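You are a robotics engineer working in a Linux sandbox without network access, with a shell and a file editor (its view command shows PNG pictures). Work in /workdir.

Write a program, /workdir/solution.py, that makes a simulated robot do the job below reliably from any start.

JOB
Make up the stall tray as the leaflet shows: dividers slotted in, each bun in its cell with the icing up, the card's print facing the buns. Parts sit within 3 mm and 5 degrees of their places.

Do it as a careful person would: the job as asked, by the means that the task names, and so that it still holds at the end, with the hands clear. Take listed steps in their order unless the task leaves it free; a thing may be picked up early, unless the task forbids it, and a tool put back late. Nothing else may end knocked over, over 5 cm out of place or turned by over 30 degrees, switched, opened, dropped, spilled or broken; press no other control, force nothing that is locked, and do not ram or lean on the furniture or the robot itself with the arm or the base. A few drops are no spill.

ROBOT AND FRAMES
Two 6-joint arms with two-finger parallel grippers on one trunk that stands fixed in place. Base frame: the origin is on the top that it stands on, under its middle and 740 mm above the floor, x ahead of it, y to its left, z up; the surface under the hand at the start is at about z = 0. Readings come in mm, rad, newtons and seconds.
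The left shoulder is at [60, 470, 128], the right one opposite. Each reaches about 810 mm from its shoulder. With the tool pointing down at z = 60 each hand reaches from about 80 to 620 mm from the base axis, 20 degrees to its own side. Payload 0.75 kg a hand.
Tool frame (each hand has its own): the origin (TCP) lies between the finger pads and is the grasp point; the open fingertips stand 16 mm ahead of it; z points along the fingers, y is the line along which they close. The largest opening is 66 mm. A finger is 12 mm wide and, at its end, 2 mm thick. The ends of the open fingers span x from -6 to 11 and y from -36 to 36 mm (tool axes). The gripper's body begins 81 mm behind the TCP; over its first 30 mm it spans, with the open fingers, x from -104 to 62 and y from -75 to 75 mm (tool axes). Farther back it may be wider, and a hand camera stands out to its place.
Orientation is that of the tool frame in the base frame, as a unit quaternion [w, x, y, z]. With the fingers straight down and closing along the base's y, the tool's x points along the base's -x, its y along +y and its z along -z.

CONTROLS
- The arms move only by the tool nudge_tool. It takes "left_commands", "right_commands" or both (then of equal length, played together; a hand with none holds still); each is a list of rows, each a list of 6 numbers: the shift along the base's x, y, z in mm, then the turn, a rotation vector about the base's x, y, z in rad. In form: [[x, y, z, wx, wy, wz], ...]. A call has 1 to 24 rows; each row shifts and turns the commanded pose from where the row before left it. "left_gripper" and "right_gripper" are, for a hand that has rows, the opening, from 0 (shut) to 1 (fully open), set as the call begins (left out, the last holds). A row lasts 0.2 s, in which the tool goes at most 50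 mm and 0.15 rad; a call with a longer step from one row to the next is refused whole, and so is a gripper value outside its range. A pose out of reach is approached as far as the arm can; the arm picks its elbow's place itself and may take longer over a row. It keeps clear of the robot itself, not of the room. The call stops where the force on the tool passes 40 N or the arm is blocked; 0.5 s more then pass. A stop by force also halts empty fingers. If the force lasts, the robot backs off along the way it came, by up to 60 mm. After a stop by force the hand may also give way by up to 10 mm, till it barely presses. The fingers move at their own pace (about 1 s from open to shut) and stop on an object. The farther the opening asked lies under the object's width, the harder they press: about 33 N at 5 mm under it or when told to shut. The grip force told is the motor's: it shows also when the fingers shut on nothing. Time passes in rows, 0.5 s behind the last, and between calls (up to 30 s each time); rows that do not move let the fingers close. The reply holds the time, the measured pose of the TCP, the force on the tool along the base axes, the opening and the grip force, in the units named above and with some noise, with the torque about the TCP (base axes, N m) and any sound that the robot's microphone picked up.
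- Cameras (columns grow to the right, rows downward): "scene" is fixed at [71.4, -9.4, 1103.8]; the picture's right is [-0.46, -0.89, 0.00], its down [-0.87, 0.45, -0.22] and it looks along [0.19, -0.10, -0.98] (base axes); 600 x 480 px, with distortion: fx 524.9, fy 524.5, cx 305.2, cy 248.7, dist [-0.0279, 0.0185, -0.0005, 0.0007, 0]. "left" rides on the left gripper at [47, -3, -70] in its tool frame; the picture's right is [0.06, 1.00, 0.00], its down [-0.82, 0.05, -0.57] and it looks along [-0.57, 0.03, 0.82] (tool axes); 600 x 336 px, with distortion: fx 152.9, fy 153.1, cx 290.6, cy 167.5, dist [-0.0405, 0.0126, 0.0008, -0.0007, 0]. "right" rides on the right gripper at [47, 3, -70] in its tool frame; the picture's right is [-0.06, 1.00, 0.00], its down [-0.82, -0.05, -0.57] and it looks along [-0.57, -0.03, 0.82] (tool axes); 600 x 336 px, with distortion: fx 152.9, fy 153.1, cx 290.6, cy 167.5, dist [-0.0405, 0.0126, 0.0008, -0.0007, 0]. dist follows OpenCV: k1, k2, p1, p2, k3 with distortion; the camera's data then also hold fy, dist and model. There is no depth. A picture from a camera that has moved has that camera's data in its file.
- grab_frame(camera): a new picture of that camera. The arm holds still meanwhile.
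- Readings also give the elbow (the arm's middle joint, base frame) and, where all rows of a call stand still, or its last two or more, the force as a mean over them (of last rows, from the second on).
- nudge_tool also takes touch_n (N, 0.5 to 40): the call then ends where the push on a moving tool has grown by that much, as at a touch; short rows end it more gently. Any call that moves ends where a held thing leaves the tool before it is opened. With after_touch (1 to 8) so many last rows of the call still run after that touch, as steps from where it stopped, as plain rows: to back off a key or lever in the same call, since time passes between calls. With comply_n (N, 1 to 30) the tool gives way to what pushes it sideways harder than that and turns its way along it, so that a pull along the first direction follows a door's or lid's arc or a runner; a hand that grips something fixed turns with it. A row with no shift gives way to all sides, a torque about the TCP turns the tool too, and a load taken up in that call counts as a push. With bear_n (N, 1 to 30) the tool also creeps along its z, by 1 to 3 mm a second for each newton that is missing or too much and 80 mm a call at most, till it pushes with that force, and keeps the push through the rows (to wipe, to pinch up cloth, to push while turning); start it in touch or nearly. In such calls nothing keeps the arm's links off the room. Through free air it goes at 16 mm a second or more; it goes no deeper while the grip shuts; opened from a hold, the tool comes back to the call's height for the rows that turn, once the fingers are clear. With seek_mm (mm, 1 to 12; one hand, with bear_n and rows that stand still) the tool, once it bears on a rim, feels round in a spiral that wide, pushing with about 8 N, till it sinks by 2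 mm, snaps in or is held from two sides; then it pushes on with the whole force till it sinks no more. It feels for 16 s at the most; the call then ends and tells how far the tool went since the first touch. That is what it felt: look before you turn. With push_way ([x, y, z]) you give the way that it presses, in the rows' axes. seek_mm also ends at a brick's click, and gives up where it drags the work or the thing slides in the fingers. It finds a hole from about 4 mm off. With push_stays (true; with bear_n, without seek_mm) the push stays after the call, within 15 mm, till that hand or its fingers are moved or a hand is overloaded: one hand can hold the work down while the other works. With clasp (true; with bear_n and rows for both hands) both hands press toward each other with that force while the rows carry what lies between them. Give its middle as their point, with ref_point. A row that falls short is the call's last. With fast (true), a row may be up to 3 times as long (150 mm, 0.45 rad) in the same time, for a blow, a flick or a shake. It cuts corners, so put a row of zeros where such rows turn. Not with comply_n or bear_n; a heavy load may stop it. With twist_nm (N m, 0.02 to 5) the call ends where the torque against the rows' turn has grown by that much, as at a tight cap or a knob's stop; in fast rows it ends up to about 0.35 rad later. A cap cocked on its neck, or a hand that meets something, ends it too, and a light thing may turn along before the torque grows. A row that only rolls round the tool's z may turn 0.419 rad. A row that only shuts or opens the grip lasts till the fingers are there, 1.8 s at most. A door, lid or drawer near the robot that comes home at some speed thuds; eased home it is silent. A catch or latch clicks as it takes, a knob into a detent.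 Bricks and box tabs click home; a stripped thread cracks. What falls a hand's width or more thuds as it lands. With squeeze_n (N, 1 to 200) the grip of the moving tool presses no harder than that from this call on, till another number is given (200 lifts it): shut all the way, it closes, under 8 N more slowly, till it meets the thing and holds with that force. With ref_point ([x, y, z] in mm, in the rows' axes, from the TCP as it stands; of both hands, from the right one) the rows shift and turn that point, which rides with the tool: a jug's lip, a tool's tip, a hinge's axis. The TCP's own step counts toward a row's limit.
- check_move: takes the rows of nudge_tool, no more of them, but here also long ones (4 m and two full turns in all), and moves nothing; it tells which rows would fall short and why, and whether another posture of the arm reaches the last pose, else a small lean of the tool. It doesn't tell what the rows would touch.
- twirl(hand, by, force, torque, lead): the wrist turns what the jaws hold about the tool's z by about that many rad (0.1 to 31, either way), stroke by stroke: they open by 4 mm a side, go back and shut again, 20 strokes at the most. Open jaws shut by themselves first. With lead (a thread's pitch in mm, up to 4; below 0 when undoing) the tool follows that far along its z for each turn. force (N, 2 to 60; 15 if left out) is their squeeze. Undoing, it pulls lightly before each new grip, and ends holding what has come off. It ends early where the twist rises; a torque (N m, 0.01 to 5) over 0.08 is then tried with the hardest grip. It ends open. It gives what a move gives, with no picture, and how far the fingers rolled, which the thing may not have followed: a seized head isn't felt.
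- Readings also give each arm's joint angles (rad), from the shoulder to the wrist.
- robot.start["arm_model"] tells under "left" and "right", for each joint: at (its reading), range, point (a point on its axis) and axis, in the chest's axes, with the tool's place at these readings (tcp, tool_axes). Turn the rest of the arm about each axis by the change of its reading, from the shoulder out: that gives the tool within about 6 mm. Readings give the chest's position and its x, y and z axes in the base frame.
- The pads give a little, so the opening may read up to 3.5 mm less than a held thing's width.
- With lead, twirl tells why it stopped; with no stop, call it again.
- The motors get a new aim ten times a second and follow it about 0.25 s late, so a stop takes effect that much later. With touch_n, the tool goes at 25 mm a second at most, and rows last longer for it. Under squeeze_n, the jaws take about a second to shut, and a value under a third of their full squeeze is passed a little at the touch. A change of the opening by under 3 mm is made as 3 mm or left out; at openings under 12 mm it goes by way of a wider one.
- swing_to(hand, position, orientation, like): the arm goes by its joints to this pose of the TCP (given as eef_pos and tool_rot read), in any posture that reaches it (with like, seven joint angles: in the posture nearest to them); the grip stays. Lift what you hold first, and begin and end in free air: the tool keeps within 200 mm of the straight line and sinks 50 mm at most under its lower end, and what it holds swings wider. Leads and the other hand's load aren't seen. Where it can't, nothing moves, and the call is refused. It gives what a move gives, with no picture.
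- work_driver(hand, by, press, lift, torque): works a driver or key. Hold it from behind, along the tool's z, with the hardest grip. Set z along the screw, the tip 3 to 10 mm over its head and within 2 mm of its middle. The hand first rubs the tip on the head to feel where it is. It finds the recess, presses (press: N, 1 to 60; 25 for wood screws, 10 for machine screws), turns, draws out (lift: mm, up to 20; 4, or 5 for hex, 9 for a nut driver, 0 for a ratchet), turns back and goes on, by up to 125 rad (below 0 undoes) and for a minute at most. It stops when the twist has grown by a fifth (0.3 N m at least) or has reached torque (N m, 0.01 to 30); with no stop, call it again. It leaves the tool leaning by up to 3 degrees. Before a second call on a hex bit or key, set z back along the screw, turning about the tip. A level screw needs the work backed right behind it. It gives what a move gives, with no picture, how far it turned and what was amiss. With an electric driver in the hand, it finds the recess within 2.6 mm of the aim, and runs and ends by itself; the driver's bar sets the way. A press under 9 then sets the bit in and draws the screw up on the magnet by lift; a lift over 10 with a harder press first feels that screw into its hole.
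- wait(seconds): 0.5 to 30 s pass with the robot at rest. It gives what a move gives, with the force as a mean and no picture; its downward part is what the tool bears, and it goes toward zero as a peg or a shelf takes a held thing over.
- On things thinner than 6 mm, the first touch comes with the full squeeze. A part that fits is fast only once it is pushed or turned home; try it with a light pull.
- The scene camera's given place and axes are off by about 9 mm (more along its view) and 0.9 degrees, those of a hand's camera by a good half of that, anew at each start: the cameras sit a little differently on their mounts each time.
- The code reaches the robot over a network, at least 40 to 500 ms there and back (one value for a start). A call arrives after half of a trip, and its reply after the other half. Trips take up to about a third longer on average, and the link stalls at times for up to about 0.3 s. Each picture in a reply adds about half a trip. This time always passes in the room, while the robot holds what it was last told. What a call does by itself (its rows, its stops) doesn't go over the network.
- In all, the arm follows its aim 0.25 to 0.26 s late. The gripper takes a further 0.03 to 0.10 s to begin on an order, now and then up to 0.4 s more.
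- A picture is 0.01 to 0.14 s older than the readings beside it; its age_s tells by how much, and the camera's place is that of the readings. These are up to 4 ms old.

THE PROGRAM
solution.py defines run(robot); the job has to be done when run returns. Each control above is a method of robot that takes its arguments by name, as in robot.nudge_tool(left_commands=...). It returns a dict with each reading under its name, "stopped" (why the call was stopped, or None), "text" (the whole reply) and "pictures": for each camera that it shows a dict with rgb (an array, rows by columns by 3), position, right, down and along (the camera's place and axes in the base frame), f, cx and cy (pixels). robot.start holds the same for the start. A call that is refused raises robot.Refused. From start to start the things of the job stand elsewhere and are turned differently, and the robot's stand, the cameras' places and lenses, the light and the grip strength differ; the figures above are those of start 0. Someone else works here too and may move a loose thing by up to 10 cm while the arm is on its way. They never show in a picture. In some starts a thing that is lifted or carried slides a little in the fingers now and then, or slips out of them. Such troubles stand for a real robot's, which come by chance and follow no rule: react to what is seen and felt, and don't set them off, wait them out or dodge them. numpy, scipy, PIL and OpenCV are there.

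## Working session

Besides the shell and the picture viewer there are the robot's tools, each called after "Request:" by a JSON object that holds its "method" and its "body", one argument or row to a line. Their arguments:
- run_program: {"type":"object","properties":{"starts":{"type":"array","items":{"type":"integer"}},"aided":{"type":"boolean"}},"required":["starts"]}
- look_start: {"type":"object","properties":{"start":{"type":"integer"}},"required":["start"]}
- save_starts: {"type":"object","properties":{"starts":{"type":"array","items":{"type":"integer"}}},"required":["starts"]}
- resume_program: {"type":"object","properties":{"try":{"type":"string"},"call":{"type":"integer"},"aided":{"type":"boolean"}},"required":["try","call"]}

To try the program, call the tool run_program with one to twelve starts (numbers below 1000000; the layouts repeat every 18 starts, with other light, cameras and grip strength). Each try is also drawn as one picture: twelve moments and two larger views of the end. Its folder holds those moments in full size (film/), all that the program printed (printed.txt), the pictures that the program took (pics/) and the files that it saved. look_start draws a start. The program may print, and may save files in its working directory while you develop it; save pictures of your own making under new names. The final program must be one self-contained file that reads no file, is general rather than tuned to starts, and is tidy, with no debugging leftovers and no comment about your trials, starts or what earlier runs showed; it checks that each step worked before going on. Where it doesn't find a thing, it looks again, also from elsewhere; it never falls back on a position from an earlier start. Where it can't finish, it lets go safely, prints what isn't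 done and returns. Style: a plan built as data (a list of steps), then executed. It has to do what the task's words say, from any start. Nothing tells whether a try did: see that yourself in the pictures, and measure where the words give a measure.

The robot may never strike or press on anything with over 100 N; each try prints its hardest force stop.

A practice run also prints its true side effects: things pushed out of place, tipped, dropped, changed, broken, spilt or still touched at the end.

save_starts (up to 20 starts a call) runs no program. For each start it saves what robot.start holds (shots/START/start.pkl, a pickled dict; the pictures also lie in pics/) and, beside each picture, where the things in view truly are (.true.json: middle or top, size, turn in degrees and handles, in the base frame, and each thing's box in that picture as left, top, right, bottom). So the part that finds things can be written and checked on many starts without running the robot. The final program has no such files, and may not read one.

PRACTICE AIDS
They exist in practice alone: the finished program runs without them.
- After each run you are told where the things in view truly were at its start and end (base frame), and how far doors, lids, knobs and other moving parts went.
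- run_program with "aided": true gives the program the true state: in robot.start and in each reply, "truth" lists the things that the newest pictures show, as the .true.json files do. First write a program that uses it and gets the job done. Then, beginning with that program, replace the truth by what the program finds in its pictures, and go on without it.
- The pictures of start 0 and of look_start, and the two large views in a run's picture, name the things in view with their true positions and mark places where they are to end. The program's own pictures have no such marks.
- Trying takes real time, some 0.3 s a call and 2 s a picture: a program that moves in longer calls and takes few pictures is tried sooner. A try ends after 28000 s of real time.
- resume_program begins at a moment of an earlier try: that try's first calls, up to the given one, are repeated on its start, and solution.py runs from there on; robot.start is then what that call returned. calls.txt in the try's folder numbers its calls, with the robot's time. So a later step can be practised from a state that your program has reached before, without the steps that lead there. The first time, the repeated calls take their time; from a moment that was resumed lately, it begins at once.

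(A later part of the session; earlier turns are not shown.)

```bash
cd /workdir && wc -l src/* && cat src/a_geom.py && cat src/b_shapes.py
```

```text
  108 src/a_geom.py
  263 src/b_shapes.py
  253 src/c_vision.py
  205 src/d_arm.py
  234 src/e_bench.py
  188 src/f_motion.py
  423 src/g_plates.py
  151 src/h_buns.py
  103 src/i_job.py
 1928 total
import itertools

import cv2
import numpy as np
from scipy import ndimage, spatial
from scipy.sparse import csgraph

# ---------------------------------------------------------------- geometry (mm, rad)

EX, EY, EZ = np.eye(3)
DEG = np.pi / 180


def rot(w):
    return cv2.Rodrigues(np.asarray(w, float))[0]


def rotvec(R):
    s = np.array([R[2, 1] - R[1, 2], R[0, 2] - R[2, 0], R[1, 0] - R[0, 1]]) / 2
    c, n = (np.trace(R) - 1) / 2, np.linalg.norm(s)
    if c < -0.99:
        return cv2.Rodrigues(np.ascontiguousarray(R))[0].ravel()
    return s * (np.arctan2(n, c) / n if n > 1e-12 else 1.0)


def pose(p=(0, 0, 0), R=np.eye(3)):
    T = np.eye(4)
    T[:3, :3], T[:3, 3] = R, p
    return T


def flat(x, y, z=0.0, yaw=0.0):
    return pose((x, y, z), rot(EZ * yaw))


def twist(v):
    return pose(v[:3], rot(v[3:]))


def untwist(T):
    return np.r_[T[:3, 3], rotvec(T[:3, :3])]


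def inv(T):
    return pose(-T[:3, :3].T @ T[:3, 3], T[:3, :3].T)


def apply(T, P):
    return np.asarray(P, float) @ T[:3, :3].T + T[:3, 3]


def gap(A, B):
    """Shift and turn, in the outer frame's axes, that take pose B to pose A."""
    return np.r_[A[:3, 3] - B[:3, 3], rotvec(A[:3, :3] @ B[:3, :3].T)]


def moved(T, v):
    """Pose T shifted by v[:3] and turned about its own origin by v[3:], in the outer frame's axes."""
    return pose(T[:3, 3] + v[:3], rot(v[3:]) @ T[:3, :3] if len(v) > 3 else T[:3, :3])


def raised(T, height):
    return moved(T, height * EZ)


def yaw_of(T):
    return np.arctan2(T[1, 0], T[0, 0])


def wrap(a):
    return (a + np.pi) % (2 * np.pi) - np.pi


def unit(v):
    return v / np.maximum(np.linalg.norm(v, axis=-1, keepdims=True), 1e-9)


def quat_to_rot(q):
    q = unit(np.asarray(q, float))
    return rot(unit(q[1:]) * 2 * np.arctan2(np.linalg.norm(q[1:]), q[0]))


def adjoint(T):
    """Carries a small shift and turn from the frame that T places to the outer frame."""
    R = T[:3, :3]
    return np.block([[R, np.cross(T[:3, 3], R.T).T], [np.zeros((3, 3)), R]])


def spread(*sigmas):
    return np.diag(np.square(sigmas))


def box_distance(P, lo, hi):
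    """Signed distance of points from axis-parallel boxes."""
    d = np.maximum(lo - P, P - hi)
    return np.linalg.norm(np.maximum(d, 0), axis=-1) + np.minimum(d.max(-1), 0)


def box_points(box, pitch):
    """Points on the faces of a box (x0, x1, y0, y1, z0, z1)."""
    box = np.reshape(box, (3, 2))
    ticks = [np.linspace(a, b, int(np.ceil((b - a) / pitch)) + 1) for a, b in box]
    P = np.stack(np.meshgrid(*ticks), -1).reshape(-1, 3)
    return P[((P == box[:, 0]) | (P == box[:, 1])).any(1)]


class Trouble(Exception):
    """A step did not work."""


# ---------------------------------------------------------------- shapes

TABLE_COLOUR, CRUST = np.array([[120.0, 125.0, 118.0], [130.0, 80.0, 15.0]])


def ramp(value, low, high):
    return np.clip((value - low) / (high - low), 0, 1)


def likeness(shade, colour, slack):
    """How well (0 to 1) log colours over the table's match a colour in brightness, red over green, green over blue."""
    off = (shade - np.log((colour + 4) / (TABLE_COLOUR + 4))) @ [[1 / 3, 1, 0], [1 / 3, -1, 1], [1 / 3, 0, -1]]
    return ramp(np.abs(off / slack).max(-1), 1.2, 0.8)


def cast_rays(bodies, origin, ways):
    """How far each ray runs till it meets one of the placed bodies, and the colour there."""
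    nearest, colour = np.full(len(ways), np.inf), np.tile(TABLE_COLOUR, (len(ways), 1))
    for body, T in bodies:
        t, c = body.cast(apply(inv(T), origin), ways @ T[:3, :3])
        nearer = t < nearest
        nearest[nearer], colour[nearer] = t[nearer], c[nearer]
    return nearest, colour


class Shape:
    """A body with edges: points on them, their directions, and the edge that each point is on."""

    SPACING, ASIDE, HIDES_ITSELF = 3, 1, True

    def set_edges(self, edges):
        length = np.linalg.norm(edges[:, 1] - edges[:, 0], axis=1)
        count = np.maximum(np.round(length), 2).astype(int)
        self.edges, self.edge_of = edges, np.repeat(np.arange(len(count)), count)
        share = np.concatenate([(np.arange(n) + 0.5) / n for n in count])
        a, b = edges[self.edge_of, 0], edges[self.edge_of, 1]
        self.points, self.ways = a + share[:, None] * (b - a), unit(b - a)
        self.to_end = np.minimum(share, 1 - share) * length[self.edge_of]

    def outline(self, view, T, others):
        """Visible edge points, the normals in the picture, the step in log colour across them, edge numbers.

        others are the placed bodies round about; with None for them, a step of any kind will do."""
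        P = apply(T, self.points)
        uv = view.project(P)
        run = (view.project(P + 0.1 * self.ways @ T[:3, :3].T) - uv) * 10
        scale = np.linalg.norm(run, axis=1)
        seen = view.shows(P) & (self.to_end * scale > 1.2)
        seen &= np.diff(np.floor(np.cumsum(scale * seen) / self.SPACING), prepend=-1) > 0
        i, bodies, eye = np.flatnonzero(seen), [(self, T), *(others or ())], np.zeros(3)
        i = i[cast_rays(bodies if self.HIDES_ITSELF else bodies[1:], eye, P[i])[0] > 1 - 0.05 / P[i, 2]]
        normal = unit(run[i]) @ [[0, 1], [-1, 0]]
        aside = np.c_[normal / view.focal, np.zeros(len(i))] * self.ASIDE
        before, behind = (cast_rays(bodies, eye, P[i] / P[i, 2:] + s * aside)[1] for s in (-1, 1))
        return self.points[i], normal, np.log(behind / before) * (others is not None), self.edge_of[i]

    def judge(self, profile, wanted):
        """The size of each step along colour profiles across the outline, and how like an edge it is (0 to 1)."""
        rise, level = profile[:, 5:-1] - profile[:, 1:-5], (profile[:, 5:-1] + profile[:, 1:-5]) / 2 + 12
        known = np.abs(wanted).max(1) > 0.05
        way = unit(np.where(known[:, None], wanted, 1.0))[:, None]
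        size, relative = (rise * way).sum(-1), (rise / level * way).sum(-1)
        size[~known], relative[~known] = np.abs(size[~known]), 0.7 * np.abs(relative[~known])
        return size, ramp(relative, 0.08, 0.48)


class Solid(Shape):
    """Blocks less cuts, each (x0, x1, y0, y1, z0, z1); colours of the faces toward -x, +x, -y, +y, -z, +z.

    The arms keep a berth from it besides their own."""

    def __init__(self, blocks, cuts, colours, berth=0.0):
        self.colours, self.berth = np.array(colours, float), berth
        blocks, cuts = np.reshape(blocks, (-1, 3, 2)), np.reshape(cuts, (-1, 3, 2))
        ticks = [np.unique(np.round(np.r_[blocks[:, k].ravel(), cuts[:, k].ravel()], 6)) for k in range(3)]
        mids = np.stack(np.meshgrid(*[(t[1:] + t[:-1]) / 2 for t in ticks], indexing="ij"), -1)[..., None, :]

        def inside(boxes):
            return ((mids > boxes[:, :, 0]) & (mids < boxes[:, :, 1])).all(-1).any(-1)

        full = inside(blocks) & ~inside(cuts)
        self.boxes = self._merge(full.copy(), ticks)
        self.bounds = np.array([self.boxes[:, 0].min(0), self.boxes[:, 1].max(0)])
        self.set_edges(self._edges(full, ticks))

    @staticmethod
    def _merge(left, ticks):
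        boxes = []
        while left.any():
            lo = np.argwhere(left)[0]
            hi = lo + 1
            for k, grow in enumerate(np.eye(3, dtype=int)):
                while hi[k] < left.shape[k] and left[tuple(map(slice, lo, hi + grow))].all():
                    hi[k] += 1
            left[tuple(map(slice, lo, hi))] = False
            boxes.append([[ticks[k][i[k]] for k in range(3)] for i in (lo, hi)])
        return np.array(boxes)

    @staticmethod
    def _edges(full, ticks):
        edges = []
        for k in range(3):
            a, b = (k + 1) % 3, (k + 2) % 3
            f = np.pad(full, 1).transpose(a, b, k).astype(int)
            code = f[:-1, :-1] + 2 * f[1:, :-1] + 4 * f[:-1, 1:] + 8 * f[1:, 1:]
            code[~np.isin(code, (1, 2, 4, 8, 7, 11, 13, 14))] = 0
            for i, j in np.argwhere(code.any(-1)):
                breaks = np.flatnonzero(np.diff(code[i, j]))
                for s, e in zip(breaks[:-1], breaks[1:]):
                    if code[i, j, e]:
                        ends = np.zeros((2, 3))
                        ends[:, a], ends[:, b], ends[:, k] = ticks[a][i], ticks[b][j], (ticks[k][s], ticks[k][e])
                        edges.append(ends)
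        return np.array(edges)

    def cast(self, origin, ways):
        ways = np.where(np.abs(ways) < 1e-9, 1e-9, ways)
        t = (self.boxes[None] - origin) / ways[:, None, None, :]
        near, far = np.minimum(t[:, :, 0], t[:, :, 1]), np.maximum(t[:, :, 0], t[:, :, 1]).min(-1)
        enter = near.max(-1)
        enter[(enter > far) | (enter < 0)] = np.inf
        rays, box = np.arange(len(ways)), enter.argmin(1)
        axis = near[rays, box].argmax(-1)
        return enter[rays, box], self.colours[2 * axis + (ways[rays, axis] < 0)]

    def distance(self, P):
        return box_distance(P[:, None], self.boxes[:, 0], self.boxes[:, 1]).min(1) - self.berth


class Plate(Solid):
    """A divider or the card. Its faces may be in the light or in the shade, so a step in hue alone also counts."""

    def judge(self, profile, wanted):
        hue = wanted - wanted.mean(1, keepdims=True)
        hue = np.where(np.linalg.norm(hue, axis=1, keepdims=True) > 0.3, hue, wanted)
        return np.maximum(super().judge(profile, wanted), super().judge(profile, hue))


class Group(Shape):
    """Placed solids that move as one, with riders whose own edges are left out."""

    def __init__(self, parts, riders=()):
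        self.parts = [*parts, *riders]
        self.set_edges(np.vstack([apply(T, solid.edges) for solid, T in parts]))

    def cast(self, origin, ways):
        return cast_rays(self.parts, origin, ways)


class Dome(Shape):
    """A bun, with its origin at its middle and the icing toward z; slack is how far the icing's tint may be off."""

    SPACING, ASIDE, HIDES_ITSELF = 2, 2, False
    RADIUS, HALF_HEIGHT, WAIST, POWERS = 27.8, 19.0, -4.0, (3.0, 2.6)

    def __init__(self, icing, light, stretch=(1, 1, 1)):
        self.icing, self.slack = np.array(icing, float), (light, 0.19, 0.27)
        self.bounds = np.outer([-1, 1], [self.RADIUS, self.RADIUS, self.HALF_HEIGHT])
        self.skin = self._skin(72, 41) * stretch
        self.faces = np.unique(spatial.ConvexHull(self._skin(20, 11) * stretch).equations.round(4), axis=0)

    def squeezed(self, opening):
        """The bun as it bulges between fingers that close along its y."""
        across = min((opening + 1) / (2 * self.RADIUS), 1)
        return Dome(self.icing, self.slack[0], across ** np.array([-0.15, 1, -0.1]))

    def _skin(self, around, up):
        turn, rise = np.meshgrid(np.arange(around) * 2 * np.pi / around, np.linspace(-1.4, 1.4, up))
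        power = np.where(rise < 0, *self.POWERS)
        scale = (np.cos(rise) ** power + np.abs(np.sin(rise)) ** power) ** (-1 / power)
        r, z = self.RADIUS * np.cos(rise) * scale, np.sin(rise) * scale
        z = self.WAIST + z * (self.HALF_HEIGHT - np.sign(z) * self.WAIST)
        return np.stack([r * np.cos(turn), r * np.sin(turn), z], -1).reshape(-1, 3)

    def outline(self, view, T, others):
        P = apply(T, self.skin)
        rim = cv2.convexHull((P[:, :2] / np.maximum(P[:, 2:], 1)).astype(np.float32), returnPoints=False).ravel()
        self.points = self.skin[rim]
        run = (np.roll(self.points, -1, axis=0) - np.roll(self.points, 1, axis=0)) / 2
        self.ways, self.to_end, self.edge_of = run, np.full(len(rim), 99), np.arange(len(rim)) * 6 // len(rim)
        return super().outline(view, T, others)

    def judge(self, profile, wanted):
        """The outline may be icing or crust anywhere, on an unknown ground any sharp step, but has no crust outside."""
        if wanted.any():
            judge = super().judge
            size, strength = np.maximum(judge(profile, wanted), judge(profile, wanted + np.log(CRUST / self.icing)))
        else:
            rise, level = profile[:, 5:-1] - profile[:, 1:-5], (profile[:, 5:-1] + profile[:, 1:-5]) / 2 + 20
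            broad = ndimage.uniform_filter1d(rise, 11, axis=1)
            size, sharp, broad = np.linalg.norm([rise, rise / level, broad / level], axis=-1)
            strength = ramp(sharp - 0.8 * broad, 0.04, 0.2)
        red, _, blue = profile[:, :-6].transpose(2, 0, 1)
        return size, strength * ramp((red - blue) / (red + blue + 8), 0.7, 0.55)

    def iced(self, view, T):
        """Whether the top of the bun has the tint of its icing rather than that of crust."""
        top = view.colours(view.project(apply(T, self.skin[self.skin[:, 2] > 16]))[None])[0]
        seen, icing, crust = np.diff(np.log(np.array([np.median(top, axis=0), self.icing, CRUST]) + 4))
        return np.linalg.norm(seen - icing) < np.linalg.norm(seen - crust)

    def cast(self, origin, ways):
        rate, height = ways @ self.faces[:, :3].T, self.faces[:, :3] @ origin + self.faces[:, 3]
        t = -height / np.where(np.abs(rate) < 1e-9, 1e-9, rate)
        enter, leave = np.where(rate < 0, t, -1e9).max(1), np.where(rate < 0, 1e9, t).min(1)
        return np.where((enter > 0) & (enter < leave), enter, np.inf), np.tile(self.icing, (len(ways), 1))

    def distance(self, P):
        return (P @ self.faces[:, :3].T + self.faces[:, 3]).max(1)


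class Fingers(Shape):
    """The gripper's fingers at an opening, in the tool frame, as its own camera sees them."""

    LINES = np.array([[[7.4, -0.2, 16.0], [0.5, -0.2, 16.0]], [[-4.1, 0.3, 10.8], [-27.4, 6.9, -50.9]],
                      [[16.4, 20.7, -28.5], [8.9, 3.2, 10.1]], [[6.4, 4.7, -29.0], [9.1, 6.2, -42.8]],
                      [[12.3, 6.5, -46.0], [17.9, 7.1, -52.2]], [[15.9, 7.5, -55.0], [4.3, 7.5, -55.0]]])
    HULLS = ([[8, 0, 16], [-2, 0, 16], [8, 2, 16], [-2, 2, 16], [17, 5.5, -39], [19, 26, -40], [-30, 7.5, -57]],
             [[x, y, z] for x, z in ((17, -38), (26, -47), (27.5, -53), (23, -59), (-25, -62)) for y in (7.5, 29)],
             [[x, y, z] for x, z in ((19, -58), (20, -80), (-22, -58), (-24, -80)) for y in (8, 30)])

    def __init__(self, opening):
        half = EY * opening / 2
        self.hulls = [(np.array(hull) + half) * [1, s, 1] for hull in self.HULLS for s in (1, -1)]
        self.set_edges(np.vstack([self.LINES + half, ((self.LINES + half) * [1, -1, 1])[:, ::-1]]))

    def outline(self, view, T, others):
        P = apply(T, self.points)
        i = np.flatnonzero(view.shows(P))
        run = view.project(P[i] + 0.1 * self.ways[i] @ T[:3, :3].T) - view.project(P[i])
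        return self.points[i], unit(run) @ [[0, 1], [-1, 0]], np.ones((len(i), 3)), self.edge_of[i]


# ---------------------------------------------------------------- the kit
# Tray frame: origin on the table under the middle of the cells, y toward the wall with the card's slot.
# A plate (divider or card) has its origin at the middle of its lower edge, x along it and z up.

DARK_WOOD = [(65, 40, 24)] * 5 + [(125, 85, 62)]
LIGHT_WOOD = [(105, 75, 35)] * 5 + [(200, 165, 105)]
PRINT, PAPER = (150, 125, 40), (200, 195, 180)
PITCH, FLOOR, RIM = 72.0, 6.0, 28.0

TRAY = Solid([(-153.5, 153.5, -81.3, 97.5, 0, RIM)],
             [(-141.6, 141.6, -69.6, 69.6, FLOOR, RIM), (-146.6, 146.6, -3.2, 3.2, FLOOR, RIM),
              (-41.4, 41.4, 81.35, 85.6, FLOOR, RIM)]
             + [(k * PITCH - 3.2, k * PITCH + 3.2, -74.6, 74.6, FLOOR, RIM) for k in (-1, 0, 1)], DARK_WOOD)
STAND = Solid([(-150, 150, -78, 78, 0, 6), (-120, -110, -78, 78, 0, 14), (-30, -20, -78, 78, 0, 14),
               (105, 115, 42, 78, 0, 14), (60, 70, -38, -2, 0, 24), (110, 120, -38, -2, 0, 24)], [], DARK_WOOD)
LONG = Plate([(-146, 146, -2.5, 2.5, 0, 22)],
             [(k * PITCH - 3.1, k * PITCH + 3.1, -3, 3, 11, 22) for k in (-1, 0, 1)], LIGHT_WOOD)
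SHORT = Plate([(-74, 74, -2.5, 2.5, 0, 22)], [(-3.1, 3.1, -3, 3, 0, 11)], LIGHT_WOOD)
CARD = Plate([(-40, 40, -1.5, 1.5, 0, 70)], [], [PAPER, PAPER, PRINT, (150, 148, 135), PAPER, (235, 232, 220)], 4)
BUNS = {"strawberry bun": Dome((222, 133, 156), 0.5), "vanilla bun": Dome((222, 217, 199), 0.3),
        "pandan bun": Dome((125, 168, 71), 0.6), "chocolate bun": Dome((65, 46, 39), 0.55)}
LEAFLET = Solid([(0, 1, -210, 210, 0, 297)], [], [(215, 212, 195)] * 6)
LEAFLET_LEAN = pose(8 * EZ, rot(EY * 30 * DEG))
BACK, FRONT = 1, -1


def cell(column, row):
    return flat((column - 1.5) * PITCH, row * PITCH / 2, FLOOR + Dome.HALF_HEIGHT)
```

```bash
cd /workdir && cat src/c_vision.py
```

```text
# ---------------------------------------------------------------- fitting shapes to pictures

WIDE = ((14, 6), (8, 3), (4, 1.5), (2.5, 0.7), (2, 0.45))
NEAR = ((6, 2.5), (3, 1.2), (2, 0.6), (2, 0.45))


class View:
    """A picture with its lens, the camera's pose as told, and a mask of what the robot does not hide."""

    def __init__(self, camera, picture):
        self.camera, self.image = camera, picture["rgb"].astype(np.float32)
        self.focal = np.array([picture["f"], picture.get("fy", picture["f"])])
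        self.centre = np.array([picture["cx"], picture["cy"]])
        self.dist = np.array(picture.get("dist", np.zeros(5)), float)
        U, _, V = np.linalg.svd(np.array([picture["right"], picture["down"], picture["along"]]).T)
        self.told = pose(picture["position"], U @ V)
        self.free = np.ones(self.image.shape[:2], np.uint8)

    def project(self, P):
        z = np.maximum(P[..., 2], 1e-3)
        x, y = np.clip(P[..., 0] / z, -2.6, 2.6), np.clip(P[..., 1] / z, -2.6, 2.6)
        k1, k2, p1, p2, k3 = self.dist
        r2 = x * x + y * y
        g = 1 + r2 * (k1 + r2 * (k2 + r2 * k3))
        return np.stack([x * g + 2 * p1 * x * y + p2 * (r2 + 2 * x * x),
                         y * g + 2 * p2 * x * y + p1 * (r2 + 2 * y * y)], -1) * self.focal + self.centre

    def covers(self, P):
        """Whether points, in the camera's frame, lie in the picture."""
        uv = self.project(P)
        ahead = (P[..., 2] > 15) & (np.hypot(P[..., 0], P[..., 1]) < 1.9 * P[..., 2])
        return ahead & ((uv > 2.5) & (uv < np.array(self.free.shape[::-1]) - 3.5)).all(-1)

    def shows(self, P):
        """Whether such points lie in the part of the picture that the robot does not hide."""
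        seen = self.covers(P)
        u, v = np.round(self.project(P[seen])).astype(int).T
        seen[seen] = self.free[v, u] > 0
        return seen

    def hide(self, P, margin):
        """Masks out the convex hull of points in the camera's frame."""
        P = P[P[:, 2] > 3]
        if len(P) > 2:
            hull = cv2.convexHull(np.round(self.project(P)).astype(np.int32))
            cv2.fillConvexPoly(self.free, hull, 0)
            cv2.polylines(self.free, [hull], True, 0, 2 * margin + 1)

    def colours(self, uv):
        uv = uv.astype(np.float32)
        return cv2.remap(self.image, uv[..., 0], uv[..., 1], cv2.INTER_LINEAR, borderMode=cv2.BORDER_REPLICATE)

    def steps(self, shape, uv, normal, wanted, reach):
        """Offsets along the normals, and how strongly the shape's edge shows there (0 to 1)."""
        s = np.arange(-reach - 2, reach + 2.1, 0.5)
        line, along = uv[:, None] + s[:, None] * normal[:, None], (normal @ [[0, -1], [1, 0]])[:, None]
        size, strength = shape.judge(sum(self.colours(line + k * along) for k in (-1, 0, 1)) / 3, wanted)
        a, b, c = size[:, :-2], size[:, 1:-1], size[:, 2:]
        peak = (b > a) & (b >= c) & (b > 0)
        return s[4:-4] + 0.25 * (c - a) / np.maximum(2 * b - a - c, 1e-6) * peak, strength[:, 1:-1] * peak


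class Fit:
    """The pose T of a shape in a camera's frame, drawn from a guess onto the edges in the picture.

    doubt is the covariance of the guess and info what the picture tells, both in the shape's own frame;
    score (0 to 1) is how much of the outline was found."""

    def __init__(self, view, shape, guess, doubt, others=(), stages=WIDE, start=None):
        self.T = guess if start is None else start
        prior = np.linalg.inv(doubt)
        for reach, sigma in stages:
            self.points, normal, wanted, edge = shape.outline(view, self.T, others)
            self.count, self.score, self.info = len(edge), 0.0, np.zeros((6, 6))
            if self.count < 8:
                self.found = np.zeros(self.count)
                return
            origin = view.project(apply(self.T, self.points))
            offset, strength = view.steps(shape, origin, normal, wanted, reach)
            crowd = 1 + np.bincount(edge)[edge] / 15
            for _ in range(6):
                P = apply(self.T, self.points)
                uv = view.project(P)
                G = np.stack([((view.project(P + 0.01 * e) - uv) * normal).sum(1) for e in self.T[:3, :3].T], 1) * 100
                J = np.c_[G, np.cross(self.points, G)]
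                miss = offset - ((uv - origin) * normal).sum(1)[:, None]
                likely = strength * np.exp(-0.5 * (miss / sigma) ** 2)
                total = likely.sum(1)
                self.found = total / (total + 0.15)
                weighted = J.T * (self.found / sigma ** 2 / crowd)
                self.info = weighted @ J
                pull = weighted @ ((likely * miss).sum(1) / (total + 1e-9)) - prior @ untwist(inv(guess) @ self.T)
                self.T = self.T @ twist(np.linalg.solve(self.info + prior, pull))
            plain = np.clip(np.abs(wanted).max(1) / 0.4, 0.15, 1)
            self.score = float(self.found @ plain / plain.sum())


def best_fit(view, shape, guess, doubt, others=(), good=0.72):
    """A fit from the guess and, if that is not good, from starts all over its doubt till a fair one comes again."""
    loose = 4 * doubt + spread(3, 3, 3, 0.02, 0.02, 0.02)
    best, again = Fit(view, shape, guess, loose, others, NEAR), 0
    starts = np.random.default_rng(0).normal(size=(24, 6)) @ np.linalg.cholesky(doubt).T * 1.3
    for start in [np.zeros(6), *starts]:
        if best.score > good - 0.05 * again:
            break
        fit = Fit(view, shape, guess, loose, others, WIDE, guess @ twist(start))
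        same = np.linalg.norm(gap(fit.T, best.T)[:3]) < 1.5
        if fit.score > best.score and fit.count > 0.5 * best.count:
            best, again = fit, again * same
        again += same
    return best


class Strip:
    """A plate between the fingers, which their camera sees edge on: a thin ridge of one tint, with steps at corners."""

    STEP = 0.1 * DEG
    RAYS = np.arange(-850, 850) * STEP
    SEARCH = (((12, 12, 55 * DEG), (33, 19, 161), 4.5), ((1.5, 2, 1.2 * DEG), (31, 21, 25), 1.7))

    def __init__(self, view, shape, T):
        def sample(aside):
            return np.log(view.colours(view.project(apply(T, P + aside[..., None] * EY))).mean(0) + 12)

        self.eye, half = inv(T)[:3, 3] * [1, 0, 1], shape.bounds[1, 1]
        self.corners = np.array([a for a, b in shape.edges if abs(a[1] - b[1]) > 1]) * [1, 0, 1]
        self.open = shape.cast(self.eye, self.corners - self.eye)[0] > 0.995
        ways = np.c_[np.sin(self.RAYS), 0 * self.RAYS, -np.cos(self.RAYS)]
        depth = shape.cast(self.eye, ways)[0]
        hit = np.isfinite(depth)
        P = self.eye + ways * np.interp(self.RAYS, self.RAYS[hit], depth[hit])[:, None]
        seen, beside = view.covers(apply(T, P)), half + np.outer([2, 3], apply(T, P)[:, 2] / view.focal[0])
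        colour = sample(np.outer([-0.4, 0, 0.4], half))
        ridge = np.min([np.linalg.norm(colour - sample(way * beside), axis=1) for way in (1, -1)], axis=0)
        tint = colour @ [[-1, 1], [2, -1], [-1, 0]]
        unlike = np.linalg.norm(tint - np.median(tint[hit & seen], axis=0), axis=1)
        odds = np.clip(2 * np.log(20 * ridge + 0.4) - 55 * unlike + 0.5, -3, 3) * seen
        before, after = (np.roll(ndimage.uniform_filter1d(ramp(odds, -3, 3), 11), shift) for shift in (11, -11))
        sharp, broad = (ndimage.gaussian_filter1d(colour, sigma, axis=0, order=1) for sigma in (2, 10))
        size = np.linalg.norm(sharp, axis=1) - np.linalg.norm(broad, axis=1)
        steps = ramp(size, 0.008, 0.04) * (size == ndimage.maximum_filter1d(size, 7)) * seen
        self.marks = steps * [150 * after * (1.1 - before), 150 * before * (1.1 - after),
                              20 + 40 * np.minimum(before, after)]
        self.area = np.cumsum(odds) / 20

    def merit(self, moves, pad, blur):
        """The log odds of moves of the plate in its own plane: along x and z, and a turn about the pad.

        Its lower corners may be hidden in a slot."""
        first, last, inner = np.log1p(blur * ndimage.gaussian_filter1d(self.marks, blur))
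        x, _, z = (self.corners - pad).T[:, :, None]
        cos, sin = np.cos(moves[:, 2]), np.sin(moves[:, 2])
        angle = np.arctan2(cos * x + sin * z + moves[:, 0] + pad[0] - self.eye[0],
                           sin * x - cos * z - moves[:, 1] - pad[2] + self.eye[2])
        ray = np.clip(np.round((angle - self.RAYS[0]) / self.STEP).astype(int), 0, len(self.RAYS) - 1)
        merits = []
        for ends in (ray, ray[self.corners[:, 2] > 0]):
            low, high, within = ends.min(0), ends.max(0), ray[self.open]
            between = (inner[within] * (within > low + 8) * (within < high - 8)).sum(0)
            merits.append(first[low] + last[high] + between + self.area[high] - self.area[low])
        return np.max(merits, axis=0)

    def slide(self, pad, guesses):
        """The likeliest move of the plate. Each guess is a move, its spread, and how rare it is (in log odds)."""
        best = np.array([0, -4.0, 0])
        for reach, counts, blur in self.SEARCH:
            ticks = map(np.linspace, np.negative(reach), reach, counts)
            moves = best + np.stack(np.meshgrid(*ticks), -1).reshape(-1, 3)
            prior = [-(((moves - middle) / sigma) ** 2).sum(1) / 2 - np.log(np.prod(sigma)) - rarity
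                     for middle, sigma, rarity in guesses]
            best = moves[np.argmax(self.merit(moves, pad, blur) + np.max(prior, axis=0))]
        return best


class TopView:
    """A picture laid out on a level plane; shade is the log of its colours over the bare table's there."""

    STEP = 3.0
    XY = np.stack(np.meshgrid(np.arange(-60, 820, STEP), np.arange(-820, 900, STEP), indexing="ij"), -1)

    def __init__(self, view, eye, z):
        x, y = self.XY.transpose(2, 0, 1)
        P = apply(inv(eye), np.stack([x, y, np.full_like(x, z)], -1))
        self.seen, colour = view.shows(P), np.log(view.colours(view.project(P)) + 4)
        bench = self.seen & (x > 0) & (x < 480) & (np.abs(y) < 620) & (np.ptp(colour, axis=-1) < 0.3)
        bench &= colour.min(-1) > 3.6
        x, y = np.clip(x, 0, 520) / 300 - 1, np.clip(y, -620, 620) / 500
        terms = np.stack([x ** 0, x, y, x * x, x * y, y * y], -1)
        A, b = np.vstack([terms[bench], np.eye(6)[:1]])[::-7], np.vstack([colour[bench], np.log(TABLE_COLOUR)])[::-7]
        left = b - np.median(b, axis=0)
        for scale in (0.3, 0.15, 0.1, 0.06):
            weighted = A.T / (1 + (left ** 2).sum(1) / (3 * scale ** 2)) ** 2
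            table = np.linalg.solve(weighted @ A + np.diag([0, 3, 3, 6, 6, 6]), weighted @ b)
            left = b - A @ table
        self.shade = colour - terms @ table

    def peaks(self, marks, kernel, size, yaws, least, apart, most):
        """The poses at which a kernel, a function of x and y that reaches as far as size, meets the marks best."""
        n = int(size / self.STEP) + 1
        offsets = np.stack(np.meshgrid(*[np.arange(-n, n + 1) * self.STEP] * 2, indexing="ij"), -1)
        evidence, maps = np.where(self.seen, marks - 0.4, 0).astype(np.float32), []
        for yaw in yaws:
            weights = kernel(*(offsets @ rot(EZ * yaw)[:2, :2]).transpose(2, 0, 1)).astype(np.float32)
            best = np.maximum(0.6 * weights, -0.4 * weights).sum()
            maps.append(cv2.filter2D(evidence, -1, weights / best, borderType=cv2.BORDER_CONSTANT))
        merit, turn, poses = np.max(maps, 0), np.argmax(maps, 0), []
        while len(poses) < most and merit.max() > least:
            i, j = np.unravel_index(merit.argmax(), merit.shape)
            poses.append(flat(*self.XY[i, j], 0, yaws[turn[i, j]]))
            cv2.circle(merit, (int(j), int(i)), int(apart / self.STEP), -1.0, -1)
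        return poses

    def wood(self):
        r, g, b = self.shade.transpose(2, 0, 1)
        return ramp(r - g, 0.08, 0.23) * ramp(r - b, 0.12, 0.32) * (r < 0.7)

    def fixtures(self):
        """Poses of wooden rectangles of about the size of the tray and the stand."""
        def kernel(x, y):
            out = np.maximum(np.abs(x) - 152, np.abs(y) - 85)
            return np.select([out < -15, out < 0, out < 15], [0.5, 2.0, -2.0], 0)
        return self.peaks(self.wood(), kernel, 195, np.arange(0, 180, 3) * DEG, 0.15, 100, 3)

    def leaflets(self):
        """Poses of the feet of the white boards, with x pointing behind them."""
        def kernel(x, y):
            behind = np.select([np.abs(y) < 210, np.abs(y) < 240], [1.0, -1.0], 0) * ((x > 0) & (x < 45))
            return behind - 2.0 * ((x > -20) & (x <= 0) & (np.abs(y) < 210))
        white = cv2.morphologyEx(ramp(self.shade[..., :2].min(-1), 0.08, 0.25), cv2.MORPH_CLOSE, np.ones((9, 9)))
        return self.peaks(white, kernel, 250, np.arange(-24, 25, 2) * DEG, 0.3, 380, 3)

    def buns(self, shape):
        """Poses of round patches of a bun's icing and crust."""
        def kernel(x, y):
            return np.select([np.hypot(x, y) < r for r in (21, 30, 39)], [1.0, 0.0, -0.35], 0)
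        icing, crust = likeness(self.shade, shape.icing, shape.slack), likeness(self.shade, CRUST, (1.0, 0.25, 0.7))
        return self.peaks(icing + 0.5 * crust, kernel, 39, [0.0], 0.4, 45, 6)

    def strips(self, shape):
        """Poses of straight strips of light wood that are as long as a divider."""
        def kernel(x, y):
            beyond, aside = np.abs(x) - shape.bounds[1, 0], np.abs(y)
            return np.select([(beyond < 0) & (aside < 4), (beyond < 6) & (aside < 17), (beyond < 20) & (aside < 24)],
                             [1.0, 0.0, -0.3], 0)
        r, g, b = self.shade.transpose(2, 0, 1)
        marks = ramp(g - b, 0.1, 0.25) * ramp(2 * g - r - b, -0.05, 0.08) * (r - g > 0.04) * (g - b < 1.1)
        return self.peaks(marks, kernel, shape.bounds[1, 0] + 24, np.arange(0, 180, 2) * DEG, 0.3, 25, 3)

    def bare(self):
        grey = (np.ptp(self.shade, axis=-1) < 0.14) & (self.shade.max(-1) < 0.22) & (self.shade.min(-1) > -0.6)
        return grey & self.seen
```

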